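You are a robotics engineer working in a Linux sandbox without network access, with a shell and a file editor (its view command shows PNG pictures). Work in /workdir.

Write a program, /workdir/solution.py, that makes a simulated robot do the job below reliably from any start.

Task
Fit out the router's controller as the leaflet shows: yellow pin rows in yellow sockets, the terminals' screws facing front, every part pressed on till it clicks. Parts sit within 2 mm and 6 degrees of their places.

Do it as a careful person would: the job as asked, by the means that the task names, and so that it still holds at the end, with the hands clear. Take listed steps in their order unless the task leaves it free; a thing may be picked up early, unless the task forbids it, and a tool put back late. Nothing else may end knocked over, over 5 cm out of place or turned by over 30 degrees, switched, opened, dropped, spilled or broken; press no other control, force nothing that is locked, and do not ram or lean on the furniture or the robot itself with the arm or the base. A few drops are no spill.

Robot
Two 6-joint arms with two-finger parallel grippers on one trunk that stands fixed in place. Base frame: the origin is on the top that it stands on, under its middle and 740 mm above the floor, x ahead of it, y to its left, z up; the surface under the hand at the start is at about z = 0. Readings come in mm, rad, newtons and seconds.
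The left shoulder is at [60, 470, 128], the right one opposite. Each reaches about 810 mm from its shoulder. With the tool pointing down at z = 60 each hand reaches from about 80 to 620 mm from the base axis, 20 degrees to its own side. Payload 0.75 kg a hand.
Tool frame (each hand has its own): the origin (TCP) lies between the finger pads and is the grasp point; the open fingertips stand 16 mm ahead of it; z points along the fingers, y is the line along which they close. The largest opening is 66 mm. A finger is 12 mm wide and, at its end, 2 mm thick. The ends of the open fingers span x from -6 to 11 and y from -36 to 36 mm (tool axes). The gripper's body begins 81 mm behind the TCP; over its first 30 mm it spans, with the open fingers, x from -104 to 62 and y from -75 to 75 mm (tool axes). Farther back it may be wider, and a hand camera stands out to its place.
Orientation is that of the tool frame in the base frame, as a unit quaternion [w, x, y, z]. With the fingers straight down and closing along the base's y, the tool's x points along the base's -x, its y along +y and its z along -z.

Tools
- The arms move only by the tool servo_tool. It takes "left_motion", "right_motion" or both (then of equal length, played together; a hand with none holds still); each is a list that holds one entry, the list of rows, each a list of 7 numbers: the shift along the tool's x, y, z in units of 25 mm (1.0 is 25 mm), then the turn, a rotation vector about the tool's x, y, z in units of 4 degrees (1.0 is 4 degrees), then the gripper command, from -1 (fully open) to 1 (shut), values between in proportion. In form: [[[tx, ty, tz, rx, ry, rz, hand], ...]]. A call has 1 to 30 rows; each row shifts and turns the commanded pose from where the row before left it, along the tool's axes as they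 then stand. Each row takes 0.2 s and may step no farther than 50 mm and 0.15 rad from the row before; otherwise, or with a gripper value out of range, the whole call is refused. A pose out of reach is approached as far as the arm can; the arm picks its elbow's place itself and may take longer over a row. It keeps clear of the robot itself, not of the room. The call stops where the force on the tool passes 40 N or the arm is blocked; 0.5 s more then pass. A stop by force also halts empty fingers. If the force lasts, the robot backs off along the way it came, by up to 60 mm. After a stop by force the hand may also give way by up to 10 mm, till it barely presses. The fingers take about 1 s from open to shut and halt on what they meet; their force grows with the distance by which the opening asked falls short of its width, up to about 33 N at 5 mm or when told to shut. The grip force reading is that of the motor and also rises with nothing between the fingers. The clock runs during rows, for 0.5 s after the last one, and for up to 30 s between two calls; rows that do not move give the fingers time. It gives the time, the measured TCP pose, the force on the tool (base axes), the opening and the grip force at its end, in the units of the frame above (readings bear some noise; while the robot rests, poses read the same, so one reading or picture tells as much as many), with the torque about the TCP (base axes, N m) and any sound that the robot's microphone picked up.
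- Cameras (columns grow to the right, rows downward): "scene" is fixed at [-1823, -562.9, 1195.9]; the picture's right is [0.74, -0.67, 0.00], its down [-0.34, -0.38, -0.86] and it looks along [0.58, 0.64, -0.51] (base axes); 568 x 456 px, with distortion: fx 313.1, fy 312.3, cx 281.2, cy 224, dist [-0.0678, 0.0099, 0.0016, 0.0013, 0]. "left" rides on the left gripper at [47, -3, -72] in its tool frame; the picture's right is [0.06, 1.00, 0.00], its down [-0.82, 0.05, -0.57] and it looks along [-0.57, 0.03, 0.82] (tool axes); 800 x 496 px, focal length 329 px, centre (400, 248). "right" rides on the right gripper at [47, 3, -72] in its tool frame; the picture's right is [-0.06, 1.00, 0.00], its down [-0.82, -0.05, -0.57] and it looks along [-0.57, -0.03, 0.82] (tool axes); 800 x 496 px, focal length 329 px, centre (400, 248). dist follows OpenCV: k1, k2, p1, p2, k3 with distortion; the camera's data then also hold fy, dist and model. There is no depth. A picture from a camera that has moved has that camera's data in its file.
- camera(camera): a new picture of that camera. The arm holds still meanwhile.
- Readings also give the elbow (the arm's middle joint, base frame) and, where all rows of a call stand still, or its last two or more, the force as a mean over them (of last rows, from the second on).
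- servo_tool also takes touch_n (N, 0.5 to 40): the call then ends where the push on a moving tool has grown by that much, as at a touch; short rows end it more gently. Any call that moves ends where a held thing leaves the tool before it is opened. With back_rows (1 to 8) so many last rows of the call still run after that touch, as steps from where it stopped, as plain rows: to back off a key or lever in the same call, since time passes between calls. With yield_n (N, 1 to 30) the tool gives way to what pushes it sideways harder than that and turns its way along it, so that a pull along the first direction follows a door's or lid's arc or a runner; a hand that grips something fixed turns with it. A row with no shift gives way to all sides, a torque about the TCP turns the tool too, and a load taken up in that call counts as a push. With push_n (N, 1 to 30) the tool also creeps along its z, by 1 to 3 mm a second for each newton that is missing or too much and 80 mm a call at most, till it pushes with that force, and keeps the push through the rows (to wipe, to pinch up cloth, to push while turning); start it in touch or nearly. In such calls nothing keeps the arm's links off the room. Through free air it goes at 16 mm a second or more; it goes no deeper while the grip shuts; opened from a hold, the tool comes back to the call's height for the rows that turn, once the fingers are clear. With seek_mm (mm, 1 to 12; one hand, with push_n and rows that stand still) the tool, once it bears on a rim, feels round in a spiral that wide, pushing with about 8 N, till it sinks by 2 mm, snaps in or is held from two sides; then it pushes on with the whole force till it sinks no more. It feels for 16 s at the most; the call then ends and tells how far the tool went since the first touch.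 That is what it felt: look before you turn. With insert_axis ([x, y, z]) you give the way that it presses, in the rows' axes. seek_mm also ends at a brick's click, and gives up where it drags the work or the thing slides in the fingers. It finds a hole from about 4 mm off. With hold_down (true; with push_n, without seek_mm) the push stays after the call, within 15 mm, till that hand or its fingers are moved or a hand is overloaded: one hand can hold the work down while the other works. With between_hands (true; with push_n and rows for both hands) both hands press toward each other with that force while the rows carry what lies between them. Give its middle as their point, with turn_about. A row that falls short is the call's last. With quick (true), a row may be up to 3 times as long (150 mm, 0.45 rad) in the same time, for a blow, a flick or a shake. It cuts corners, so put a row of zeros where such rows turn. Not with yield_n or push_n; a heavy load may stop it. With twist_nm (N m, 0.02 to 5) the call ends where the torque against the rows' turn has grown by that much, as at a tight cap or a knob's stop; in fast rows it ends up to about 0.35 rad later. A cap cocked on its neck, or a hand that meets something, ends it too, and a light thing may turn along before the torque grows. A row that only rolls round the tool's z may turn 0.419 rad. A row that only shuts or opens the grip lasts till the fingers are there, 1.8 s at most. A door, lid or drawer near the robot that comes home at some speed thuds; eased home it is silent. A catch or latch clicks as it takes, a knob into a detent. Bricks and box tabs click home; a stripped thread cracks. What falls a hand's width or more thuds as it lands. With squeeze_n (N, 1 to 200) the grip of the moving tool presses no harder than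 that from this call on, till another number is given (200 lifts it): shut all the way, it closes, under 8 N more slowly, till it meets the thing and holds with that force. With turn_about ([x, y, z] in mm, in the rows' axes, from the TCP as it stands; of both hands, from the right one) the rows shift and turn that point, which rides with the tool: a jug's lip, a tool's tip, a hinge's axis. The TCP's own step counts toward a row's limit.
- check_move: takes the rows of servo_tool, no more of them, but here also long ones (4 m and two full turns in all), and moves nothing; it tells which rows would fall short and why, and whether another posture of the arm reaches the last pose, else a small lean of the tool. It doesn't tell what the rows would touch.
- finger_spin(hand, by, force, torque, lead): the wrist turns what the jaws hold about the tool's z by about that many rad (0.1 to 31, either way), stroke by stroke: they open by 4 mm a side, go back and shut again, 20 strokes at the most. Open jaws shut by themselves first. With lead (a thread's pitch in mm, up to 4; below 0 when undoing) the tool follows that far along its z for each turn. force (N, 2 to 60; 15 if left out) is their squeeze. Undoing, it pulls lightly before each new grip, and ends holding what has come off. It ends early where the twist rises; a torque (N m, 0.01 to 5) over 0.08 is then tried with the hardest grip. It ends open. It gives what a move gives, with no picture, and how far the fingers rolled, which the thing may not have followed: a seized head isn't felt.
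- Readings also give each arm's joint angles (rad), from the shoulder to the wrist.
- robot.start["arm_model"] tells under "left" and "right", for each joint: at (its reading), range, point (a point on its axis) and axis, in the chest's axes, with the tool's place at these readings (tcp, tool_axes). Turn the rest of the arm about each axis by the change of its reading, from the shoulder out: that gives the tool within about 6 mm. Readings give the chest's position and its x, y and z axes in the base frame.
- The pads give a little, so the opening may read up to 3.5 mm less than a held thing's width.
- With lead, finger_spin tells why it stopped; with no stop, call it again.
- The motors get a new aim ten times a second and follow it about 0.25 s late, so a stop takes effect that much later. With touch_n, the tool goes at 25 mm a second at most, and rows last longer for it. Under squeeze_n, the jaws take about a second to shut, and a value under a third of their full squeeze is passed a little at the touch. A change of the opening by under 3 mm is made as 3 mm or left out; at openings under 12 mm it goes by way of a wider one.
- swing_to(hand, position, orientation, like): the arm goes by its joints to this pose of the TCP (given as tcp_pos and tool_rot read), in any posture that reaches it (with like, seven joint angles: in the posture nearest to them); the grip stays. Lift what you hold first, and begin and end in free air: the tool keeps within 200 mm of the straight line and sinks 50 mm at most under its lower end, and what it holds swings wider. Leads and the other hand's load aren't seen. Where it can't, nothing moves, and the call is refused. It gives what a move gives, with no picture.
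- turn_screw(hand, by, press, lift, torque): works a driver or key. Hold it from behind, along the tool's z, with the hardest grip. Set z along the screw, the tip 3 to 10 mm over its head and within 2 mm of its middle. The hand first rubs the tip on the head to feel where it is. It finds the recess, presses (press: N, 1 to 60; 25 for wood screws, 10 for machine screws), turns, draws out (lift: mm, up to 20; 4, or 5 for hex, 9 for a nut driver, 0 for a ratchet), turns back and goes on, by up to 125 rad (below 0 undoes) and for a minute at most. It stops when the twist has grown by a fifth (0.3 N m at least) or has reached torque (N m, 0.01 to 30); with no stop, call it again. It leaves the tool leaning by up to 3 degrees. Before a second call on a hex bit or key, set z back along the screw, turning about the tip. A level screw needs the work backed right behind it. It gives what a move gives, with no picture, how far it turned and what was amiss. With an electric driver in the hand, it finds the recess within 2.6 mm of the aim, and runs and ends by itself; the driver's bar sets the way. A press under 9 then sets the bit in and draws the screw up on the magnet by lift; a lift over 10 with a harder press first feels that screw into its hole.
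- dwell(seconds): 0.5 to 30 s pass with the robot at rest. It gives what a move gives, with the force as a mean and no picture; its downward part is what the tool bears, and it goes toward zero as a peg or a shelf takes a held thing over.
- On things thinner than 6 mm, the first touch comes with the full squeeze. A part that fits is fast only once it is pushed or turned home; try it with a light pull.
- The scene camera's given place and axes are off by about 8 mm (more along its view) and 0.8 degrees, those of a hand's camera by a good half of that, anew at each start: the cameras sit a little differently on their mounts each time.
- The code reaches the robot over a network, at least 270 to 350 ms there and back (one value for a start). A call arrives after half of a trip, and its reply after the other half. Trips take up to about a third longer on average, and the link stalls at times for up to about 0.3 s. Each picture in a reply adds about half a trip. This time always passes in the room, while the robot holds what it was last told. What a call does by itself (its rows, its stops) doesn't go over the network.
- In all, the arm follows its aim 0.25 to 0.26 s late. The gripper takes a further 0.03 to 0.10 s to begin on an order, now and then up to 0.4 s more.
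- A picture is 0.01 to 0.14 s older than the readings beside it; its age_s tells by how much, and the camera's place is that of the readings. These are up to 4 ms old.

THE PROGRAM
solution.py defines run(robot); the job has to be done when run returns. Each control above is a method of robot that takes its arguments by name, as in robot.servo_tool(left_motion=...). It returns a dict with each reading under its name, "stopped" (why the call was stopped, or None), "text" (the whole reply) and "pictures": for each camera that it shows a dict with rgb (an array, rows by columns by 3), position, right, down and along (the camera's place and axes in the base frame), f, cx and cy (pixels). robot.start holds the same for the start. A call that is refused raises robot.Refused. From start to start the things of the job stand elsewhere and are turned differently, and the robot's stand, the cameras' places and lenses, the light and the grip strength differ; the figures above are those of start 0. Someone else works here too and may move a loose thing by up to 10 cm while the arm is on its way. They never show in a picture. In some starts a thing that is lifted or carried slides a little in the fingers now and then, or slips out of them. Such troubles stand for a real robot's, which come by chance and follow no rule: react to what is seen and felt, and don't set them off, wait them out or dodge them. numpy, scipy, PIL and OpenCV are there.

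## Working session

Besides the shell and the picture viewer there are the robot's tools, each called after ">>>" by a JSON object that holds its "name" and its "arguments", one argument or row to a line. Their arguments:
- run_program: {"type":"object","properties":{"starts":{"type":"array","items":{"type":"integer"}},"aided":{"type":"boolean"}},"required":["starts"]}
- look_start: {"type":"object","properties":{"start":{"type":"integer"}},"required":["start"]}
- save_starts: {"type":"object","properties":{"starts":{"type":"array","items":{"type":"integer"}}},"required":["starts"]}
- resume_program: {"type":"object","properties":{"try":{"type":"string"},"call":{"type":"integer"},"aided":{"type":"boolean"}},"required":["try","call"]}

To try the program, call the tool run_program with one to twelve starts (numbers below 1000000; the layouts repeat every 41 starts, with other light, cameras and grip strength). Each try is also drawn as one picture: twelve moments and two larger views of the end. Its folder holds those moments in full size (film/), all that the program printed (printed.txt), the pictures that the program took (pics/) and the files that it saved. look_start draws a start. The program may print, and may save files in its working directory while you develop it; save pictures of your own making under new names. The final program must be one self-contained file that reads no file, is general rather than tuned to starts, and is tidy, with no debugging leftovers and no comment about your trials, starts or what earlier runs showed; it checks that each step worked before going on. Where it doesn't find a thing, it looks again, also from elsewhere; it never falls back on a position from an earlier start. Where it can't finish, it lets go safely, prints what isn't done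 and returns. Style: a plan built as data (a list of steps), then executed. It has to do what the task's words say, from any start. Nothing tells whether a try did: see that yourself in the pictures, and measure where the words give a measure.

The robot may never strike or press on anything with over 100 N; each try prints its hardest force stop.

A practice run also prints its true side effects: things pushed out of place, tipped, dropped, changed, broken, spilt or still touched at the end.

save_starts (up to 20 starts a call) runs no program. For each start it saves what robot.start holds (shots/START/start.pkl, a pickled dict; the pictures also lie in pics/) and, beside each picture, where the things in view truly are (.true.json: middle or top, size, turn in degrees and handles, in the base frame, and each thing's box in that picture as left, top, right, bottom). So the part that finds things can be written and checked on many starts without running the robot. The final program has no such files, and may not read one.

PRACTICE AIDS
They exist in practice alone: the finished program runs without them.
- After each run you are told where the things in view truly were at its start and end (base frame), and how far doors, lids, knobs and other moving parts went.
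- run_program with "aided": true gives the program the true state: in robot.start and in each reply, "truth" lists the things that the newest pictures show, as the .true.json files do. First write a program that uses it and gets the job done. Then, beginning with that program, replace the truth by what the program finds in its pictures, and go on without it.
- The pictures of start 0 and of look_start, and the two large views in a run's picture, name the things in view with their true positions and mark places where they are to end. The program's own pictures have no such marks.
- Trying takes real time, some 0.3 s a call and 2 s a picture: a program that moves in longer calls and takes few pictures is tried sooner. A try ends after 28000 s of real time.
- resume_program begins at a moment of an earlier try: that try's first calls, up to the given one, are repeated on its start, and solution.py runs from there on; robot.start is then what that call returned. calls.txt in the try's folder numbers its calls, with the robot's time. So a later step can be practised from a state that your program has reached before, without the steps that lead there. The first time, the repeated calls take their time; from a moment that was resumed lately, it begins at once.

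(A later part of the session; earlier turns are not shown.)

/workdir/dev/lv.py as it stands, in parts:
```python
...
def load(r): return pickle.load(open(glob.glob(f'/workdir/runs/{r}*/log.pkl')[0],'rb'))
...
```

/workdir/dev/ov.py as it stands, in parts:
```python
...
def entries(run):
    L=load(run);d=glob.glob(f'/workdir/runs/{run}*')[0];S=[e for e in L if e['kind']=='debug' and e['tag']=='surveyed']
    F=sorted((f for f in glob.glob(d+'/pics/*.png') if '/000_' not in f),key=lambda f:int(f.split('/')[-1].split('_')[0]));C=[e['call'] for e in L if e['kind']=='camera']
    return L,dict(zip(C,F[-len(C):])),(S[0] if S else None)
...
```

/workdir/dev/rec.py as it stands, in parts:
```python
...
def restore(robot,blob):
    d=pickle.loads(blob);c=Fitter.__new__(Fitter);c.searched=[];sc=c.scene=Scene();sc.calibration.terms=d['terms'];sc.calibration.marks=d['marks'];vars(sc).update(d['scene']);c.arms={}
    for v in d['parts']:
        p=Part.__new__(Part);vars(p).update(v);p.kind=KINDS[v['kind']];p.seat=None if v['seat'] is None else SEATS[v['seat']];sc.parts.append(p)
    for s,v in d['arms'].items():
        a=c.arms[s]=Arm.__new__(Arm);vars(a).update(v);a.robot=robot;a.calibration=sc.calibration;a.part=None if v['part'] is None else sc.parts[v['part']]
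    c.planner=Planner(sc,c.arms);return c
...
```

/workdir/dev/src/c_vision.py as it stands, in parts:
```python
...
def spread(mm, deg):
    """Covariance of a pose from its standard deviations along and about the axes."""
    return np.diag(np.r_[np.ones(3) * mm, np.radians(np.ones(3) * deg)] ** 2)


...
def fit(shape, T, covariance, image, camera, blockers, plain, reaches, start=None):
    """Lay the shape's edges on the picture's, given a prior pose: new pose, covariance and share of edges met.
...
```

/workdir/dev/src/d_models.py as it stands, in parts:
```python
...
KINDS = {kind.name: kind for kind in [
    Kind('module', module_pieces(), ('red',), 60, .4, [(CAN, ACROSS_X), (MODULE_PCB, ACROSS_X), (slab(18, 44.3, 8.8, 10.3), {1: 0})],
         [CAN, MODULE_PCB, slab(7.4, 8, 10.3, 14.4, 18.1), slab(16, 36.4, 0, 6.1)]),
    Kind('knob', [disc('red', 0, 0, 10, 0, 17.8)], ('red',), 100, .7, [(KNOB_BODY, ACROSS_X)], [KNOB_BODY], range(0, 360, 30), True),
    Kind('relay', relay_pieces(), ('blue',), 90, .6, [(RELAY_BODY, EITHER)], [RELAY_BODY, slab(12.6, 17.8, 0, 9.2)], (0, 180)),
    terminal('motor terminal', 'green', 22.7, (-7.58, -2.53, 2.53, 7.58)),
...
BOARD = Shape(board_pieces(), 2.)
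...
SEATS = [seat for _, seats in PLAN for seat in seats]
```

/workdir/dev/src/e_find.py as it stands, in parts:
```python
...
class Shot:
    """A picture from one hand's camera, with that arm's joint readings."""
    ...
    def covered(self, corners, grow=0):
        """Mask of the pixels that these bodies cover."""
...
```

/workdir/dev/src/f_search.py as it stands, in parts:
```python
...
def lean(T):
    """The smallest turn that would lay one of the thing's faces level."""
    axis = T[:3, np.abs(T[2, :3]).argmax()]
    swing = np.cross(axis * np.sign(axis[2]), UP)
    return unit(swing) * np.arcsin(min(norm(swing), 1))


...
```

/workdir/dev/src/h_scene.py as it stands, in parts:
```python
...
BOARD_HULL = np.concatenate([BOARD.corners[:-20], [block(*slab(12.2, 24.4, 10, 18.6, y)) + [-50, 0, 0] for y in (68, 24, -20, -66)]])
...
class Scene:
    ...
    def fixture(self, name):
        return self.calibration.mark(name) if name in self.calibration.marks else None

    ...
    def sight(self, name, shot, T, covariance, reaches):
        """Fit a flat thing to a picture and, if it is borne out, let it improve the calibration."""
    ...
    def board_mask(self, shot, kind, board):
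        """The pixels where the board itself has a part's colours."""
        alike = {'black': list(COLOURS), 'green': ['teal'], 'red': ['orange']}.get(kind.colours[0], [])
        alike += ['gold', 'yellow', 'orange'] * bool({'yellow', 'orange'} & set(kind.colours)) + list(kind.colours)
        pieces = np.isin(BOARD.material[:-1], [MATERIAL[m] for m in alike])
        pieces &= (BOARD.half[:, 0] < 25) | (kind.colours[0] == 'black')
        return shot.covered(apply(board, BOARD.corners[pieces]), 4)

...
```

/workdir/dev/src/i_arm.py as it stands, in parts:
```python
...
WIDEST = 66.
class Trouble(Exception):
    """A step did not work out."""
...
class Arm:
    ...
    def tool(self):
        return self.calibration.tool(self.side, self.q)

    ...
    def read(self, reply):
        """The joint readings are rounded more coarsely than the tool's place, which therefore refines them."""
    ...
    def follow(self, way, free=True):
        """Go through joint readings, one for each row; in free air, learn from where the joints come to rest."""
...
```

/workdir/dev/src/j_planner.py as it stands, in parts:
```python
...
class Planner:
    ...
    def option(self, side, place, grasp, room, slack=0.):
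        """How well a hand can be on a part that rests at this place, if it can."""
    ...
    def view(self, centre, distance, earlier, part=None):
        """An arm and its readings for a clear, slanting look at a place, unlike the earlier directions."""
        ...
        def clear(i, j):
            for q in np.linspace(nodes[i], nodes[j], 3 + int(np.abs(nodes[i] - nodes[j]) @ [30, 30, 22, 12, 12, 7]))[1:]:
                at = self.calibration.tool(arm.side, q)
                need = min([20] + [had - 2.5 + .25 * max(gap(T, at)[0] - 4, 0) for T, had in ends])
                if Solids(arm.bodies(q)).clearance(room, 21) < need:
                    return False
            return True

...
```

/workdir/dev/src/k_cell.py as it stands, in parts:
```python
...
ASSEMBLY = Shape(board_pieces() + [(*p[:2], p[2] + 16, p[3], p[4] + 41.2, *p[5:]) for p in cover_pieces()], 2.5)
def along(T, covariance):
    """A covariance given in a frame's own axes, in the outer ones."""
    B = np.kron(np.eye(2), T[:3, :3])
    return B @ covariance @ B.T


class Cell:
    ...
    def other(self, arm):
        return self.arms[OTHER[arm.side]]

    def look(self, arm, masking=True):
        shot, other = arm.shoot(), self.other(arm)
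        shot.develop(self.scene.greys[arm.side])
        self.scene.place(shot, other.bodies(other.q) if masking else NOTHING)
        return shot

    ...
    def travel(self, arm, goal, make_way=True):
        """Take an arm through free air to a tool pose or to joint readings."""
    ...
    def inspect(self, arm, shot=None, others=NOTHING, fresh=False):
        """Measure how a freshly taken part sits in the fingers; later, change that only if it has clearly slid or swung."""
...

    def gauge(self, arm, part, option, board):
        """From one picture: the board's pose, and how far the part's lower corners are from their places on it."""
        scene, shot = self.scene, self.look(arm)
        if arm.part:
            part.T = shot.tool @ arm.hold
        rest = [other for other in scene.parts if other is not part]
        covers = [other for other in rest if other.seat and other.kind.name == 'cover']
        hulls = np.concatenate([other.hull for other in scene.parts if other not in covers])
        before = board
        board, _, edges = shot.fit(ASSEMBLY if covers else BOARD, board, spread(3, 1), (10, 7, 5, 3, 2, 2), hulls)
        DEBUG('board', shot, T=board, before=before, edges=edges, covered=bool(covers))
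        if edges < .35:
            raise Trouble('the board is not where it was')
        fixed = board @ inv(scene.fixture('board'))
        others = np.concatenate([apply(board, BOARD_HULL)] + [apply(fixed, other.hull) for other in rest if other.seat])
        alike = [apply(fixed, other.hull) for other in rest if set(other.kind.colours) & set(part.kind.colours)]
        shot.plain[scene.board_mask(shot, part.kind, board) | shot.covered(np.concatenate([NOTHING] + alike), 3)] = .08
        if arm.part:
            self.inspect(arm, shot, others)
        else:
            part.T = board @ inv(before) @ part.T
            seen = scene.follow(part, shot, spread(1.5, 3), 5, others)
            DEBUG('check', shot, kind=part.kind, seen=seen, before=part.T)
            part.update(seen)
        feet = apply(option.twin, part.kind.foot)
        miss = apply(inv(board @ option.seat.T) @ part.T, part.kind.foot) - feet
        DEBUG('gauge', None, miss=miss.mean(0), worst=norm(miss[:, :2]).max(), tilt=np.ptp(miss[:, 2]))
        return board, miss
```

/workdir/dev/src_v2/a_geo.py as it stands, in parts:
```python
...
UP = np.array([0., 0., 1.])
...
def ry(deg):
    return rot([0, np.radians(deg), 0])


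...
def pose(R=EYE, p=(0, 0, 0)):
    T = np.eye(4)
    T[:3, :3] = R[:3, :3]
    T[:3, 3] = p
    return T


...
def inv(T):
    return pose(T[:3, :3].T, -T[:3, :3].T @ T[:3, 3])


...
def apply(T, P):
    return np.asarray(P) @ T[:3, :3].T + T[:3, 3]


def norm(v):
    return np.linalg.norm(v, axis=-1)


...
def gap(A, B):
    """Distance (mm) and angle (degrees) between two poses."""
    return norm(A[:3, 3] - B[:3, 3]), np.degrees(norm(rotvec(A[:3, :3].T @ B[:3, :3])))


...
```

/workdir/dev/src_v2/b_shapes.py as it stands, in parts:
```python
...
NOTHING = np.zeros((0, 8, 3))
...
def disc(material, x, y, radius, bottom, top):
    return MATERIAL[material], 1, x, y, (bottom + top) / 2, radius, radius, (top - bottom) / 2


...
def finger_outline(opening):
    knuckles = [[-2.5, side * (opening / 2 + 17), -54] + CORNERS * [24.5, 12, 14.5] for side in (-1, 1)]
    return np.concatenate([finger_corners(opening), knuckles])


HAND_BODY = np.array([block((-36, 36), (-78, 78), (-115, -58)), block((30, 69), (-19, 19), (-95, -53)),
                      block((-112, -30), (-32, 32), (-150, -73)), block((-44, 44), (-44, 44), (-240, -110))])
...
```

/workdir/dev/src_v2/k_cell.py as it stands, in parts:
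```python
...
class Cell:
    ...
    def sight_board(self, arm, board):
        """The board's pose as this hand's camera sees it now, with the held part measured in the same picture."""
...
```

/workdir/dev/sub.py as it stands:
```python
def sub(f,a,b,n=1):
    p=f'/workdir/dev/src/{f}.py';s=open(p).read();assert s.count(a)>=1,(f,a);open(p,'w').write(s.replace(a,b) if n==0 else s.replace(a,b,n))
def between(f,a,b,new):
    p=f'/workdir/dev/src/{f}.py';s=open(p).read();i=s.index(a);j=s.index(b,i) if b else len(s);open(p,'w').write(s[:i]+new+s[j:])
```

```bash
cd /workdir/dev; export OMP_NUM_THREADS=1 OPENBLAS_NUM_THREADS=1; cat > t65.py <<'E'
# tilt: estimate vs truth at the first three gauges of each seating
from dv import *
import os
for d in sorted(glob.glob(f'/workdir/runs/{sys.argv[1]}*')):
    L=pickle.load(open(d+'/log.pkl','rb'));truth=[];n=9;row='';lastins=None
    for e in L:
        if e['kind']=='camera': truth=e['o'].get('truth',[])
        if e['kind']!='debug': continue
        if e['tag']=='inspect':
            c=apply(e['T'],KINDS[e['name']].shape.middle);tt=[t for t in truth if e['name'] in t['name'] and norm(np.array(t['centre'])-c)<20]
            lastins=(e,tt[0]['tilt'] if tt else -1)
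        if e['tag']=='SEAT':
            i,t=lastins;n=0;row=f"{d[-1]} {e['call']} {e['name'][:5]} {e['side'][0]} lift est {np.degrees(np.arccos(i['T'][2,2])):.1f} true {t}"
        if e['tag']=='board': B=e['T'];tool=e['tool']
        if e['tag']=='gauge' and n<2:
            i,t=lastins;n+=1;a=np.degrees(lean(B))@tool[:3,:3];row+=f" | board(tool xy) {a[0]:.1f} {a[1]:.1f} rel {np.degrees(np.arccos((inv(B)@i['T'])[2,2])):.1f} true {t}"
            if n==2: print(row)
E
python3 t65.py 018; python3 - <<'E'
import pickle,glob
print({(round(p['f'],2),p['cx'],p['cy']) for f in glob.glob('/workdir/shots/*/start.pkl') for k,p in pickle.load(open(f,'rb'))['pictures'].items() if k!='scene'})
E
```

```text
0 68 drive r lift est 84.8 true 86 | board(tool xy) -0.4 -0.2 rel 0.1 true 1 | board(tool xy) -0.4 -0.2 rel 0.2 true 1
0 110 drive r lift est 22.6 true 22 | board(tool xy) 0.2 -0.2 rel 0.4 true 1 | board(tool xy) 0.2 -0.2 rel 0.2 true 1
0 150 drive r lift est 22.8 true 23 | board(tool xy) 0.1 -0.2 rel 0.2 true 0 | board(tool xy) 0.2 -0.2 rel 0.0 true 0
0 177 modul l lift est 2.9 true 1 | board(tool xy) -0.2 0.3 rel 4.0 true 3 | board(tool xy) -0.1 0.4 rel 0.1 true 2
0 231 relay r lift est 22.3 true 23 | board(tool xy) -0.1 0.2 rel 0.4 true 1 | board(tool xy) -0.1 0.2 rel 4.0 true 1
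0 288 fuse l lift est 23.1 true 23 | board(tool xy) 0.4 -0.2 rel 5.2 true 0 | board(tool xy) 0.6 -0.1 rel 0.6 true 6
0 356 motor r lift est 22.3 true 23 | board(tool xy) 0.1 0.1 rel 0.3 true 1 | board(tool xy) 0.1 0.1 rel 0.1 true 1
0 395 motor r lift est 24.8 true 25 | board(tool xy) 0.0 0.1 rel 0.2 true 3 | board(tool xy) 0.1 0.0 rel 0.3 true 3
0 467 motor l lift est 0.3 true 0 | board(tool xy) 0.3 -0.2 rel 0.3 true 0 | board(tool xy) 0.3 -0.2 rel 0.3 true 0
0 511 power r lift est 38.2 true 39 | board(tool xy) 0.2 -0.0 rel 0.5 true 1 | board(tool xy) 0.2 0.0 rel 0.2 true 1
0 536 cover r lift est 0.1 true 0 | board(tool xy) -0.1 0.1 rel 0.1 true 0 | board(tool xy) -0.1 0.2 rel 0.2 true 0
0 550 cover r lift est 0.2 true 0 | board(tool xy) -0.2 -0.0 rel 0.4 true 1 | board(tool xy) -0.1 0.1 rel 0.4 true 1
0 573 fan r lift est 0.3 true 1 | board(tool xy) -0.2 0.2 rel 0.1 true 0 | board(tool xy) -0.3 0.2 rel 0.1 true 0
0 599 knob r lift est 4.6 true 0 | board(tool xy) 0.1 -0.4 rel 0.3 true 5 | board(tool xy) 0.2 -0.3 rel 0.4 true 5
3 55 drive r lift est 89.5 true 90 | board(tool xy) -0.3 -0.1 rel 0.2 true 0 | board(tool xy) -0.3 -0.1 rel 0.5 true 0
3 99 drive r lift est 90.1 true 90 | board(tool xy) 0.1 -0.2 rel 0.2 true 0 | board(tool xy) 0.1 -0.2 rel 0.3 true 0
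3 144 drive r lift est 78.3 true 78 | board(tool xy) -0.4 0.1 rel 0.4 true 0 | board(tool xy) -0.4 0.0 rel 0.2 true 0
3 169 modul l lift est 1.3 true 0 | board(tool xy) 0.2 -0.1 rel 0.2 true 2 | board(tool xy) 0.2 -0.1 rel 0.4 true 2
3 240 relay r lift est 16.3 true 16 | board(tool xy) -0.0 -0.1 rel 0.2 true 0 | board(tool xy) -0.0 -0.1 rel 0.3 true 0
3 280 fuse r lift est 50.3 true 47 | board(tool xy) 0.0 0.1 rel 0.2 true 5 | board(tool xy) 0.0 0.0 rel 0.1 true 4
3 311 motor l lift est 0.4 true 0 | board(tool xy) -0.0 -0.2 rel 0.2 true 0 | board(tool xy) -0.0 -0.2 rel 0.3 true 0
3 337 motor l lift est 0.4 true 0 | board(tool xy) 0.0 -0.2 rel 0.2 true 0 | board(tool xy) 0.0 -0.2 rel 0.2 true 0
3 361 motor l lift est 0.2 true 0 | board(tool xy) 0.0 -0.2 rel 0.3 true 0 | board(tool xy) 0.0 -0.2 rel 0.3 true 0
3 396 power l lift est 0.3 true 0 | board(tool xy) -0.0 -0.0 rel 0.2 true 0 | board(tool xy) 0.0 -0.1 rel 0.5 true 0
3 421 cover r lift est 0.1 true 0 | board(tool xy) -0.1 -0.0 rel 0.2 true 0 | board(tool xy) 0.1 0.1 rel 0.6 true 1
3 450 fan r lift est 0.3 true 0 | board(tool xy) 0.2 -0.1 rel 0.2 true 1 | board(tool xy) 0.2 -0.1 rel 0.1 true 0
3 474 knob r lift est 4.5 true 0 | board(tool xy) 0.1 -0.4 rel 0.4 true 4 | board(tool xy) 0.1 -0.2 rel 0.4 true 5
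5 52 drive r lift est 88.7 true 90 | board(tool xy) 0.1 0.1 rel 0.2 true 0 | board(tool xy) 0.1 0.1 rel 0.2 true 0
5 99 drive r lift est 47.8 true 48 | board(tool xy) 0.0 0.2 rel 0.2 true 0 | board(tool xy) 0.1 0.2 rel 0.2 true 0
5 142 drive r lift est 20.7 true 21 | board(tool xy) 0.0 0.1 rel 0.2 true 1 | board(tool xy) 0.1 0.1 rel 0.1 true 0
5 168 modul r lift est 1.7 true 0 | board(tool xy) -0.3 0.1 rel 0.0 true 2 | board(tool xy) -0.3 0.1 rel 0.3 true 2
5 214 relay r lift est 20.9 true 21 | board(tool xy) 0.1 -0.2 rel 0.1 true 0 | board(tool xy) 0.1 -0.2 rel 0.2 true 0
5 264 fuse l lift est 24.8 true 27 | board(tool xy) 0.3 -0.6 rel 0.6 true 4 | board(tool xy) 0.2 -0.5 rel 0.3 true 4
5 329 fuse r lift est 42.2 true 43 | board(tool xy) 0.1 -0.1 rel 0.4 true 0 | board(tool xy) 0.1 -0.2 rel 0.3 true 4
5 360 motor l lift est 3.1 true 0 | board(tool xy) -0.0 -0.2 rel 0.0 true 3 | board(tool xy) 0.0 -0.2 rel 0.4 true 2
5 401 motor l lift est 0.2 true 0 | board(tool xy) 0.1 -0.4 rel 0.4 true 0 | board(tool xy) 0.1 -0.4 rel 0.1 true 0
5 431 motor r lift est 3.5 true 0 | board(tool xy) -0.1 0.0 rel 0.1 true 3 | board(tool xy) -0.0 0.1 rel 0.3 true 3
5 491 power r lift est 22.5 true 22 | board(tool xy) -0.0 0.0 rel 0.2 true 1 | board(tool xy) -0.1 0.0 rel 0.2 true 1
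5 565 cover r lift est 0.3 true 0 | board(tool xy) -0.3 0.0 rel 0.2 true 0 | board(tool xy) -0.4 -0.1 rel 0.7 true 1
5 593 fan r lift est 0.4 true 0 | board(tool xy) 0.3 -0.2 rel 0.2 true 0 | board(tool xy) 0.3 -0.2 rel 0.3 true 0
5 621 knob r lift est 4.8 true 1 | board(tool xy) 0.4 -0.2 rel 0.5 true 5 | board(tool xy) 0.4 -0.2 rel 0.1 true 5
{(329.2, 400.0, 248.0)}
```

```bash
cd /workdir/dev; cat src/f_search.py; grep -n "^def \|^class \|^[A-Z_, ]* = \|    def " src/a_geo.py src/b_shapes.py src/g_calibration.py | cut -d: -f3- | cut -c1-150; sed -n '/^def finger_outline/,/^STAND/p' src/a_geo.py src/b_shapes.py
```

```text
def sweep(shape, shot, centre, turns, span, cells, keep):
    """Try the shape's colours in each of the given turns around a point: the best few distinct poses."""
    eye = shot.camera[:3, 3]
    far, z = norm(centre - eye), unit(centre - eye)
    x = unit(np.cross(shot.camera[:3, 1], z))
    axes = np.array([x, np.cross(z, x), z])
    pitch = shape.radius / cells
    extra = int(span / pitch) + 1

    def rays(n):
        g = np.arange(-n, n + 1) * pitch / far
        return np.dstack([*np.meshgrid(g, g), np.ones((2 * n + 1, 2 * n + 1))]) @ axes

    at = shot.pixels(eye + far * cv2.resize(rays(cells + extra), None, fx=2, fy=2))
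    index, materials = colour_index(sample(shot.image, at)), np.unique(shape.material[:-1])
    seen = in_frame(at, 0) * (1 - sample(shot.hidden, at, cv2.INTER_NEAREST)) * sample(shot.plain, at)
    maps = np.array([cv2.resize(MERIT[m][index] * seen, None, fx=.5, fy=.5, interpolation=cv2.INTER_AREA)
                     for m in materials])
    windows = np.lib.stride_tricks.sliding_window_view(maps, (2 * cells + 1,) * 2, axis=(1, 2))
    windows = windows.transpose(1, 2, 0, 3, 4).reshape((2 * extra + 1) ** 2, -1)
    lines = rays(cells).reshape(-1, 3)
    labels = np.array([shape.material[shape.cast(shape.middle - far * z @ R, lines @ R)[1]] for R in turns])
    scores = (labels[:, None] == materials[:, None]).reshape(len(turns), -1).astype(np.float32) @ windows.T
    found = []
    for i in np.argsort(-scores.max(1)):
        if len(found) < keep and all(np.trace(turns[i].T @ T[:3, :3]) < 2.9 for T in found):
            down, across = np.array(divmod(scores[i].argmax(), 2 * extra + 1)) - extra
            found.append(pose(turns[i], centre + (across * axes[0] + down * axes[1]) * pitch - turns[i] @ shape.middle))
    return found


def painted(shape, T, shot, pixels):
    """The material that the shape shows at these pixels, -1 beside it."""
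    view = inv(T) @ shot.camera
    return shape.material[shape.cast(view[:3, 3], sight_lines(pixels) @ view[:3, :3].T)[1]]


def patch(shape, T, shot):
    """Pixels around the shape, the colour of each (-1 where it is out of sight) and the area that each stands for."""
    at = np.clip(shot.pixels(apply(T, shape.points)), -400, 1200)
    low, high = at.min(0).astype(int), at.max(0).astype(int) + 2
    stride = 1 + int((high - low).max() / 110)
    pixels = np.mgrid[low[0]:high[0]:stride, low[1]:high[1]:stride].reshape(2, -1).T
    u, v = np.clip(pixels, 0, [WIDTH - 1, HEIGHT - 1]).T
    return pixels, np.where(in_frame(pixels, 0) & (shot.hidden[v, u] == 0), shot.index[v, u], -1), stride ** 2


def agreement(shape, T, shot):
    """How well the picture's colours bear the pose out, the area in view (pixels), and its share of the whole."""
    pixels, colours, area = patch(shape, T, shot)
    material = painted(shape, T, shot, pixels)
    on = (material >= 0) & (colours >= 0)
    weights = area * shot.plain[pixels[on, 1], pixels[on, 0]]
    return MERIT[material[on], colours[on]] @ weights, weights.sum(), on.sum() / max((material >= 0).sum(), 1)


def resting_turns(sides, yaw_step):
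    """Orientations with a face (sides 1), an edge (2) or a corner (3) downward."""
    turns = []
    for down in np.array(list(np.ndindex(3, 3, 3))) - 1.:
        if np.abs(down).sum() in sides:
            across = unit(np.cross(down, [.3, .5, .81]))
            lying = np.array([across, np.cross(across, unit(down)), -unit(down)])
            turns += [rz(a) @ lying for a in range(0, 360, yaw_step)]
    return np.array(turns)


FLAT, LEANING = resting_turns((1,), 10), resting_turns((2, 3), 15)
STANDING = np.array([rz(a) for a in range(0, 360, 5)])
NEARBY = np.array([rot(np.radians(7) * (np.array(d) - 2)) for d in np.ndindex(5, 5, 5)])


def lean(T):
    """The smallest turn that would lay one of the thing's faces level."""
    axis = T[:3, np.abs(T[2, :3]).argmax()]
    swing = np.cross(axis * np.sign(axis[2]), UP)
    return unit(swing) * np.arcsin(min(norm(swing), 1))


class Sighting:
    """A part's pose fitted to one picture, and how well the picture bears it out."""

    def __init__(self, kind, shot, T, covariance, start=None, others=NOTHING, reach=14):
        shape = kind.shape
        self.distance = norm(apply(T, shape.middle) - shot.camera[:3, 3])
        first = int(np.clip(shape.radius * FOCAL / self.distance / 11, 4, reach))
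        self.T, self.covariance, edges = shot.fit(shape, T, covariance, (*range(first, 2, -2), 3, 2, 2, 2), others, start)
        merit, area, self.share = agreement(shape, self.T, shot)
        self.score = merit * (1 + .8 * edges)
        self.trust = edges * np.clip(merit / (area + 20) / kind.vivid, 0, 1) * min(.4 + .75 * self.share, 1)
EYE = np.eye(3)
UP = np.array([0., 0., 1.])
DOWN = np.diag([-1., 1., -1.])
def rot(v):
def rotvec(R):
def rx(deg):
def ry(deg):
def rz(deg):
def pose(R=EYE, p=(0, 0, 0)):
    T = np.eye(4)
def shift(x=0., y=0., z=0.):
def inv(T):
def step(x):
def unstep(T):
def apply(T, P):
def norm(v):
def unit(v):
def gap(A, B):
def blend(A, B, t):
def square_up(R):
SHOULDER = {'left': np.array([60., 470., 128.]), 'right': np.array([60., -470., 128.])}
UPPER, FORE, HAND = np.array([60., 0., 300.]), 300., 199.8
LOW = np.array([-3.05, -1.81, 0.04, -3.05, 0.1, -3.05])
HIGH = np.array([3.05, 1.22, 3.1, 3.05, 2.19, 3.05])
def about_z(a):
def about_y(a):
def chain(side, q):
def forward(side, q):
def inverse(side, T):
    W = (about_z(waist) @ about_y(fore)).T @ T[:3, :3]
COLOURS = {
MATERIAL = {name: i for i, name in enumerate(COLOURS)}
def colour_table():
SUITS = colour_table()
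GROUND = SUITS[[MATERIAL[m] for m in ('table', 'mat', 'board')]].max(0)
PLAIN = [MATERIAL[m] for m in COLOURS if m not in ('metal', 'pins', 'screw', 'hole')]
LIKELIEST = np.where(SUITS[PLAIN].max(0) > .6, np.array(PLAIN)[SUITS[PLAIN].argmax(0)], -1)
MERIT = SUITS - .9 * GROUND - .1
def colour_index(image):
CORNERS = np.array([[x, y, z] for z in (-1, 1) for x in (-1, 1) for y in (-1, 1)], float)
NOTHING = np.zeros((0, 8, 3))
FACES = np.array([[0, 1, 4], [2, 3, 6], [0, 2, 4], [1, 3, 5], [0, 1, 2], [4, 5, 6]])
def box(material, x, y, length, width, bottom, top):
def disc(material, x, y, radius, bottom, top):
def block(x, y, z):
def beam(a, b, half):
class Solids:
    def __init__(self, corners):
    def clearance(self, other, within=25.):
    def hide(self, eye, points, margin=.4):
class Shape:
    def __init__(self, pieces, spacing):
    def spread(self, half):
    def cast(self, eye, rays):
    def outline(self, eye):
def finger_corners(opening, back=-47., front=16.):
def finger_outline(opening):
HAND_BODY = np.array([block((-36, 36), (-78, 78), (-115, -58)), block((30, 69), (-19, 19), (-95, -53)),
def hand_corners(opening):
def stand_corners():
STAND = stand_corners()
SURROUNDINGS = np.array([block((-400, 900), (-1200, 1200), (-50, 0)), block((660, 900), (-1200, 1200), (0, 900)),
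def weight_torques(side, q):
class Calibration:
    USUAL = np.r_[np.zeros(9), .025, .025, np.zeros(7)]
    SPREAD = np.r_[[.035] * 6, 1e-4, .004, .004, .015, .015, .015, [.6] * 3, [.004] * 3]
    def __init__(self):
    def true_joints(self, side, q):
    def tool(self, side, q):
    def joints(self, side, T):
    def mark(self, name):
    def note(self, name, shape, shot, T, covariance):
    def solve(self, rounds=2):
            H = np.diag(firm)
                J = np.zeros((len(b), 6))
def finger_outline(opening):
    knuckles = [[-2.5, side * (opening / 2 + 17), -54] + CORNERS * [24.5, 12, 14.5] for side in (-1, 1)]
    return np.concatenate([finger_corners(opening), knuckles])


HAND_BODY = np.array([block((-36, 36), (-78, 78), (-115, -58)), block((30, 69), (-19, 19), (-95, -53)),
                      block((-112, -30), (-32, 32), (-150, -73)), block((-44, 44), (-44, 44), (-240, -110))])


@functools.lru_cache(None)
def hand_corners(opening):
    """The hand for keeping clear of things: the two fingers as they are, then the rest with a margin."""
    return np.concatenate([finger_corners(opening), finger_outline(opening + 4)[2:], HAND_BODY])


def stand_corners():
    """The mast and the two arms' feet."""
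    parts = [block((-53, 53), (-53, 53), (0, 75)), block((-30, 30), (-30, 30), (0, 900))]
    for x, y, _ in SHOULDER.values():
        parts += [block((x - 102, x + 102), (y - 48, y + 48), (0, 24)), block((x - 48, x + 48), (y - 102, y + 102), (0, 24)),
                  block((x - 55, x + 55), (y - 55, y + 55), (0, 170))]
        parts += [apply(pose(rz(a), (x, y, 0)), block((-104, 104), (-42, 42), (0, 24))) for a in (45, -45)]
    return np.array(parts)


STAND = stand_corners()
```

```bash
cd /workdir/dev; export OMP_NUM_THREADS=1 OPENBLAS_NUM_THREADS=1; cat t63.py; cat sub.py; cp -r src src_v3
```

```text
# t63.py run first last [seat y]: replay inspect/gauge
from ov import *
exec(open('rec.py').read())
run=sys.argv[1];a,b=int(sys.argv[2]),int(sys.argv[3]);L,d,S=entries(run);snaps=pickle.load(open(glob.glob(f'/workdir/runs/{run}*')[0]+'/snaps.pkl','rb'))
F=restore(None,snaps[a-1]);arm=[x for x in F.arms.values() if x.part][0];part=arm.part;sc=F.scene;board=sc.fixture('board');ims=[]
R={e['call']:e['o'] for e in L if e['kind']=='camera'};D=[e for e in L if e['kind']=='debug' and e['tag']=='inspect' and a<=e['call']<=b]
op=Option(0,0,Grasp(EYE,0),0);fresh=True;log=[]
def DEBUG(tag,shot,**k): log.append((tag,shot,k))
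import dv;dv.DEBUG=DEBUG
for e in D:
    arm.q=e['q'];arm.opening=e['opening'];arm.shoot=lambda:Shot(e['side'],e['q'],e['opening'],cv2.imread(d[e['call']])[::-1,::-1,::-1]);h0=arm.hold;log.clear();t=time.time()
    try:
        if any(x['kind']=='debug' and x['tag']=='board' and x['call']==e['call'] for x in L):
            T=inv(board)@arm.tool@arm.hold;op.seat=min((s for s in SEATS if s.kind is part.kind),key=lambda s:gap(s.T,T)[0]);op.twin=min(part.kind.twins,key=lambda w:gap(w,T)[1])
            board,m,h=F.gauge(arm,part,op,board);T=sc.fixture('board')@inv(board)@part.T;txt=f" gauge {np.r_[m.mean(0),h].round(1)} tilt {np.degrees(np.arccos(T[2,2])):.1f} est {(apply(T,part.kind.shape.middle)-sc.fixture('board')[:3,3]).round(1)}"
        else: F.inspect(arm,fresh=fresh);txt=''
    except Trouble as x: txt=str(x)
    fresh=False;k=[x for x in log if x[0]=='inspect'][0];x=offset(arm.hold,h0,part.kind.shape.middle);tt=[(t['centre'],t['tilt']) for t in R[e['call']].get('truth',[]) if part.kind.name in t['name'] and norm(t['centre']-part.centre)<20]
    print(e['call'],f"t{k[2]['seen'].trust:.2f} px{k[2]['px']:.1f} gain{k[2]['gain']:.2f}",np.r_[x[:3],np.degrees(x[3:])].round(1) if x.any() else '',txt,str(tt).replace('.0',''),f'{time.time()-t:.1f}s')
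    s=k[1];p=project(apply(inv(s.camera)@part.T,part.kind.shape.points));r=np.ptp(p,axis=0).max()/2+18;ims.append(cv2.resize(draw(s.image,[(part.kind.shape,part.T)],s.camera,156/r,crop=r,blockers=Solids(s.bodies),txt=str(e['call'])),(312,312)))
out('o',ims[:10],5)
def sub(f,a,b,n=1):
    p=f'/workdir/dev/src/{f}.py';s=open(p).read();assert s.count(a)>=1,(f,a);open(p,'w').write(s.replace(a,b) if n==0 else s.replace(a,b,n))
def between(f,a,b,new):
    p=f'/workdir/dev/src/{f}.py';s=open(p).read();i=s.index(a);j=s.index(b,i) if b else len(s);open(p,'w').write(s[:i]+new+s[j:])
```

```bash
cd /workdir/dev; export OMP_NUM_THREADS=1 OPENBLAS_NUM_THREADS=1; python3 - <<'E'
import pickle
L=pickle.load(open('/workdir/runs/018_start5/log.pkl','rb'));p=None
for e in L:
    o=e.get('o')
    if isinstance(o,dict) and isinstance(o.get('truth'),list):
        for t in o['truth']:
            s={a:b for a,b in t.items() if a not in('box','boxes')}
            if 'module' in t['name'] and s!=p and e.get('call',0)>175: print(e['call'],s);p=s
E
python3 ov.py 018_start5 1 345 362 
```

```text
176 {'name': 'processor module', 'centre': [312.0, -92.0, 25.0], 'size': [45.0, 18.0, 16.0], 'yaw': -90.0, 'tilt': 2, 'foot_top_z': [17.0, 34.0]}
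177 {'name': 'processor module', 'centre': [312.0, -92.0, 24.0], 'size': [45.0, 18.0, 16.0], 'yaw': -90.0, 'tilt': 2, 'foot_top_z': [16.0, 33.0]}
178 {'name': 'processor module', 'centre': [312.0, -92.0, 23.0], 'size': [45.0, 18.0, 16.0], 'yaw': -90.0, 'tilt': 2, 'foot_top_z': [14.0, 31.0]}
179 {'name': 'processor module', 'centre': [312.0, -92.0, 21.0], 'size': [45.0, 18.0, 16.0], 'yaw': -90.0, 'tilt': 2, 'foot_top_z': [12.0, 30.0]}
274 {'name': 'processor module', 'centre': [312.0, -92.0, 21.0], 'size': [45.0, 18.0, 16.0], 'yaw': -90.0, 'tilt': 7, 'foot_top_z': [10.0, 31.0]}
275 {'name': 'processor module', 'centre': [312.0, -92.0, 21.0], 'size': [45.0, 18.0, 16.0], 'yaw': -90.0, 'tilt': 9, 'foot_top_z': [10.0, 32.0]}
277 {'name': 'processor module', 'centre': [312.0, -92.0, 21.0], 'size': [45.0, 18.0, 16.0], 'yaw': -90.0, 'tilt': 8, 'foot_top_z': [10.0, 32.0]}Traceback (most recent call last):
  File "/workdir/dev/ov.py", line 22, in <module>
    out('o',ims,min(len(ims),1560//int(mode[1:] or 260) if mode[0]=='c' else max(1,int(2/float(mode)))))
    ~~~^^^^^^^^^^^^^^^^^^^^^^^^^^^^^^^^^^^^^^^^^^^^^^^^^^^^^^^^^^^^^^^^^^^^^^^^^^^^^^^^^^^^^^^^^^^^^^^^^
  File "/workdir/dev/dv.py", line 20, in out
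    def out(name,ims,cols): cv2.imwrite(f'/tmp/v/{name}.png',tile(ims,cols))
                                                             ~~~~^^^^^^^^^^
  File "/workdir/dev/lv.py", line 5, in tile
    H=max(i.shape[0] for i in ims);W=max(i.shape[1] for i in ims)
ValueError: max() iterable argument is empty
```

View /tmp/v/o.png

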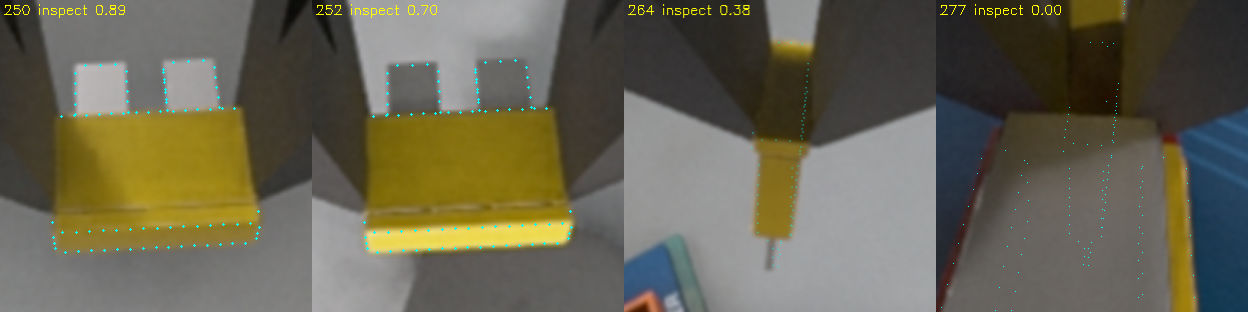

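```bash
cd /workdir/dev; export OMP_NUM_THREADS=1 OPENBLAS_NUM_THREADS=1; python3 - <<'E'
from sub import *
between('k_cell','    def gauge(self',None,'''    def sight_board(self, shot, part, board):
        """Fit the board to a picture that shows a part at it: its pose, and the bodies on it that may hide the part."""
        scene = self.scene
        rest = [other for other in scene.parts if other is not part]
        covers = [other for other in rest if other.seat and other.kind.name == 'cover']
        hulls = np.concatenate([other.hull for other in scene.parts if other not in covers])
        before = board
        board, _, edges = shot.fit(ASSEMBLY if covers else BOARD, board, spread(3, 1), (10, 7, 5, 3, 2, 2), hulls)
        DEBUG('board', shot, T=board, before=before, edges=edges, covered=bool(covers))
        if edges < .35:
            raise Trouble('the board is not clearly seen')
        fixed = board @ inv(scene.fixture('board'))
        alike = [apply(fixed, other.hull) for other in rest if set(other.kind.colours) & set(part.kind.colours)]
        shot.plain[scene.board_mask(shot, part.kind, board) | shot.covered(np.concatenate([NOTHING] + alike), 3)] = .08
        return board, np.concatenate([apply(board, BOARD_HULL)] + [apply(fixed, other.hull) for other in rest if other.seat])

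    def post(self, arm):
        """Bring the other hand to where it sees the held part and the board from the side; None if it can't get there."""
        for distance in (220, 260, 320):
            try:
                watcher, q, _ = self.planner.view(arm.part.centre - 8 * UP, distance, [], arm.part, arm)
                watcher.width = WIDEST
                self.travel(watcher, q, False)
                return watcher
            except Trouble:
                continue
        return None

    def witness(self, watcher, arm, board):
        """Put a hold right by what the other hand sees, mainly along the holding hand's own line of sight."""
        part, shot = arm.part, self.look(watcher, masking=False)
        hand = apply(arm.tool, np.concatenate([finger_outline(arm.opening + 1), HAND_BODY]))
        self.scene.place(shot, hand)
        there, others = self.sight_board(shot, part, self.scene.fixture('board'))
        across = there @ inv(board)
        self.scene.place(shot, apply(across, hand))
        part.T = across @ part.T
        seen = self.scene.follow(part, shot, along(arm.tool @ pose(ry(-28)), spread([.4, .3, 2], [1, 4, 1])), 5, others)
        DEBUG('witness', shot, kind=part.kind, seen=seen, before=part.T)
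        part.T = inv(across) @ (seen.T if seen.trust > .25 else part.T)
        arm.hold = inv(arm.tool) @ part.T

    def gauge(self, arm, option, board, watcher):
        """The board's pose as an arm has to take it, and how far the held part's lower corners are from their places."""
        part = arm.part
        part.T = arm.tool @ arm.hold
        if part.kind.name != 'cover' or not watcher:
            shot = self.look(arm)
            board, others = self.sight_board(shot, part, board)
            self.inspect(arm, shot, others)
        if watcher:
            self.witness(watcher, arm, board)
        miss = apply(inv(board @ option.seat.T) @ part.T, part.kind.foot) - apply(option.twin, part.kind.foot)
        DEBUG('gauge', None, miss=miss.mean(0), worst=norm(miss[:, :2]).max(), tilt=np.ptp(miss[:, 2]))
        return board, miss

    def check(self, arm, part):
        """How a part that is in its socket stands to its place; None if it is not seen there."""
        shot, place = self.look(arm), part.T
        try:
            board, others = self.sight_board(shot, part, self.scene.fixture('board'))
        except Trouble:
            return None
        ideal = part.T = board @ inv(self.scene.fixture('board')) @ place
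        seen = self.scene.follow(part, shot, spread([.25, .25, 3], [4, 4, 1]), 4, others)
        DEBUG('check', shot, kind=part.kind, seen=seen, before=part.T)
        part.T = place
        return inv(ideal) @ seen.T if seen.trust > .3 else None
''')
sub('d_models',"[disc('red', 0, 0, 10, 0, 17.8)]","[disc('red', 0, 0, 10, 0, 16.2), disc('red', 0, 0, 8.8, 16.2, 17.9)]")
E
cat > t66.py <<'E'
# replay check() on the 'check' shots
from ov import *
import dv
exec(open('rec.py').read())
log=[]
def DEBUG(tag,shot,**k): log.append((tag,shot,k))
dv.DEBUG=DEBUG
for dd in sorted(glob.glob(f'/workdir/runs/{sys.argv[1]}*')):
    run=dd.split('/')[-1];L,d,S=entries(run);snaps=pickle.load(open(dd+'/snaps.pkl','rb'));R={e['call']:e['o'] for e in L if e['kind']=='camera'};row=''
    for e in [e for e in L if e['kind']=='debug' and e['tag']=='check']:
        F=restore(None,snaps[e['call']-1]);arm=F.arms[e['side']];sc=F.scene;B=sc.fixture('board')
        part=min((p for p in sc.parts if p.kind.name==e['name']),key=lambda p:gap(p.T,e['T'])[0]);T=inv(B)@e['T']
        seat=min((s for s in SEATS if s.kind is part.kind),key=lambda s:gap(s.T,T)[0]);part.T=B@seat.T@min(part.kind.twins,key=lambda w:gap(w,T)[1])
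        arm.q=e['q'];arm.opening=e['opening'];arm.shoot=lambda:Shot(e['side'],e['q'],e['opening'],cv2.imread(d[e['call']])[::-1,::-1,::-1]);log.clear()
        X=F.check(arm,part);tt=[t['tilt'] for t in R[e['call']].get('truth',[]) if part.kind.name in t['name'] and norm(t['centre']-part.centre)<20];m=part.kind.shape.middle
        row+=f"{e['name'][:3]} "+('None' if X is None else f"t{log[-1][2]['seen'].trust:.2f} a{norm((apply(X,m)-m)[:2]):.1f} h{(apply(X,m)-m)[2]:.1f} {np.degrees(np.arccos(X[2,2])):.1f}/{tt[0]}")+' | '
    print(row)
E
python3 t66.py 018
```

```text
dri t0.82 a0.2 h0.5 0.4/0 | dri t0.72 a0.1 h0.1 0.2/1 | dri t0.73 a0.4 h-0.6 1.4/0 | mod t0.83 a0.1 h1.5 1.3/1 | rel t0.70 a0.2 h0.3 1.6/2 | fus t0.63 a0.3 h0.6 1.5/1 | mot t0.90 a0.1 h0.9 0.7/0 | mot t0.86 a0.0 h1.8 1.5/0 | mot t0.91 a0.1 h0.4 0.4/0 | pow t0.84 a0.1 h1.0 1.1/0 | cov t0.66 a0.1 h0.3 0.3/0 | fan t0.83 a0.0 h1.2 2.0/0 | kno t0.67 a0.2 h-0.1 0.8/0 | 
dri t0.91 a0.1 h0.3 0.6/0 | dri t0.71 a0.3 h-1.6 1.3/1 | dri None | mod t0.81 a0.8 h1.8 2.8/1 | rel t0.56 a0.3 h-0.6 1.9/1 | fus t0.52 a0.1 h-0.8 4.3/2 | mot t0.95 a0.1 h0.9 0.4/0 | mot t0.92 a0.1 h0.8 0.4/0 | mot t0.92 a0.1 h0.8 0.7/0 | pow t0.86 a0.0 h0.7 0.5/0 | cov t0.68 a0.1 h0.5 0.2/0 | fan t0.94 a0.0 h-0.9 1.7/0 | kno t0.69 a0.2 h0.3 0.7/0 | 
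dri t0.70 a0.2 h-0.5 1.0/0 | dri t0.72 a0.2 h-0.7 1.0/0 | dri t0.72 a0.2 h-0.9 0.7/0 | mod t0.66 a0.5 h1.7 0.6/2 | rel t0.87 a0.5 h0.2 0.4/0 | fus t0.49 a0.0 h1.5 0.5/2 | mot t0.91 a0.1 h0.9 0.1/0 | mot t0.79 a0.0 h0.8 0.4/0 | mot t0.92 a0.0 h1.7 2.6/0 | pow t0.88 a0.0 h0.7 0.2/0 | cov t0.62 a0.3 h0.3 0.2/0 | fan t0.62 a0.1 h0.5 1.8/0 | kno t0.68 a0.2 h0.1 1.4/0 | 
```

```bash
cd /workdir/dev; export OMP_NUM_THREADS=1 OPENBLAS_NUM_THREADS=1; python3 sm.py 018_start3 146 158 all | grep -v pressed; python3 - <<'E'
import re,glob
import numpy as np
v=[]
for f in glob.glob('/workdir/runs/018*/printed.txt'):
    prev=''
    for l in open(f):
        m=re.match(r'(\d+) board edges ([\d.]+).*moved (.*)',l)
        if m and 'SEAT' in prev: v.append([float(m[2])]+eval(m[3]))
        prev=l
v=np.array(v);np.set_printoptions(precision=2,suppress=True);print(np.sort(v[:,0]));print(np.abs(v[:,1:]).max(0),v[:,1:].std(0))
E
```

```text
147 board edges 0.8 [-0.3,0.3,1.7,0.4,0.1,-0.1]
147 inspect driver t0.74 s0.74 px 1.09 gain 1.0299999713897705 [0,0,0,0,-0,-0]
147 gauge [-0.11,0.04,27.16] worst 0.13 tilt 0.16
149 board edges 0.8 [0,0,0.1,0,-0,-0]
149 inspect driver t0.70 s0.73 px 0.89 gain 1.0800000429153442 [0,-0,0,0,-0,-0]
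149 gauge [-0.59,-1.7,13.77] worst 1.8 tilt 0.08
152 board edges 0.76 [-0.1,-0.2,0.1,-0,-0,0]
152 inspect driver t0.71 s0.73 px 1.61 gain 1.0700000524520874 [0,0,0,0,-0,-0]
152 gauge [0.26,-0.2,5.83] worst 0.34 tilt 0.15
158 board edges 0.77 [-0.2,-0.1,-0,0,0,0]
158 check driver t0.08 s1.00 [-0.5,-0.2,0.2,0.4,-0.1,1.1]
158 gauge [-0.48,-0.14,0.16] worst 0.69 tilt 0.12
158 SEATED clicked True miss 0.69 height 0.16 t0.07999999821186066
Fitted: stepper drivers.
[0.   0.   0.   0.   0.49 0.52 0.56 0.62 0.64 0.66 0.66 0.67 0.67 0.7
 0.71 0.72 0.72 0.73 0.73 0.73 0.73 0.74 0.74 0.75 0.75 0.75 0.75 0.76
 0.76 0.76 0.77 0.77 0.77 0.78 0.79 0.79 0.8  0.8  0.82 0.82 0.82 0.83
 0.83 0.85 0.87]
[1.9 1.9 3.7 0.6 0.5 0.2] [0.54 0.79 1.09 0.16 0.17 0.08]
```

```bash
cd /workdir/dev; export OMP_NUM_THREADS=1 OPENBLAS_NUM_THREADS=1; python3 ov.py 018_start3 c390 152 158 104 116; sed -n '/^COLOURS/,/^MERIT/p' src/b_shapes.py
```

```text
COLOURS = {
    'table': (None, (0, .04), (64, 200)),
    'mat': ((346, 356), (.2, .35), (70, 255)),
    'board': ((203, 216), (.45, 1), (25, 170)),
    'teal': ((150, 195), (.15, .6), (35, 170)),
    'blue': ((220, 230), (.42, .8), (50, 255)),
    'green': ((105, 140), (.3, .75), (25, 220)),
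    'yellow': ((40, 55), (.52, 1), (55, 255)),
    'gold': ((25, 48), (.4, 1), (50, 255)),
    'orange': ((14, 26), (.6, 1), (50, 255)),
    'red': ((359, 368), (.36, .9), (40, 255)),
    'purple': ((268, 290), (.26, .7), (30, 200)),
    'cream': ((22, 45), (.085, .17), (75, 255)),
    'black': (None, (0, .3), (0, 60)),
    'metal': (None, (0, .22), (55, 255)),
    'pins': ((25, 48), (.35, 1), (45, 255)),
    'screw': (None, (0, .3), (25, 255)),
    'hole': (None, (0, 1), (0, 125)),
}
MATERIAL = {name: i for i, name in enumerate(COLOURS)}


def colour_table():
    """How well each colour (64 levels a channel) suits each material, from 0 to 1."""
    levels = np.arange(64, dtype=np.float32) * 4 + 2
    rgb = np.stack(np.meshgrid(levels, levels, levels, indexing='ij'), -1).reshape(1, -1, 3)
    hue, sat, val = cv2.cvtColor(rgb, cv2.COLOR_RGB2HSV)[0].T
    table = []
    for hues, sats, vals in COLOURS.values():
        miss = (np.maximum(np.maximum(sats[0] - sat, sat - sats[1]), 0) / (.015 + .1 * sat + 2.5 / val)) ** 2
        miss += (np.maximum(np.maximum(vals[0] - val, val - vals[1]), 0) / (6 + .08 * val)) ** 2
        if hues:
            off = np.abs((hue - np.mean(hues) + 180) % 360 - 180) - (hues[1] - hues[0]) / 2
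            miss += (np.maximum(off, 0) / (1.5 + 120 / (sat * val + 12))) ** 2
        table.append(np.exp(-miss / 2))
    return np.array(table, np.float32)


SUITS = colour_table()
GROUND = SUITS[[MATERIAL[m] for m in ('table', 'mat', 'board')]].max(0)
PLAIN = [MATERIAL[m] for m in COLOURS if m not in ('metal', 'pins', 'screw', 'hole')]
LIKELIEST = np.where(SUITS[PLAIN].max(0) > .6, np.array(PLAIN)[SUITS[PLAIN].argmax(0)], -1)
MERIT = SUITS - .9 * GROUND - .1
```

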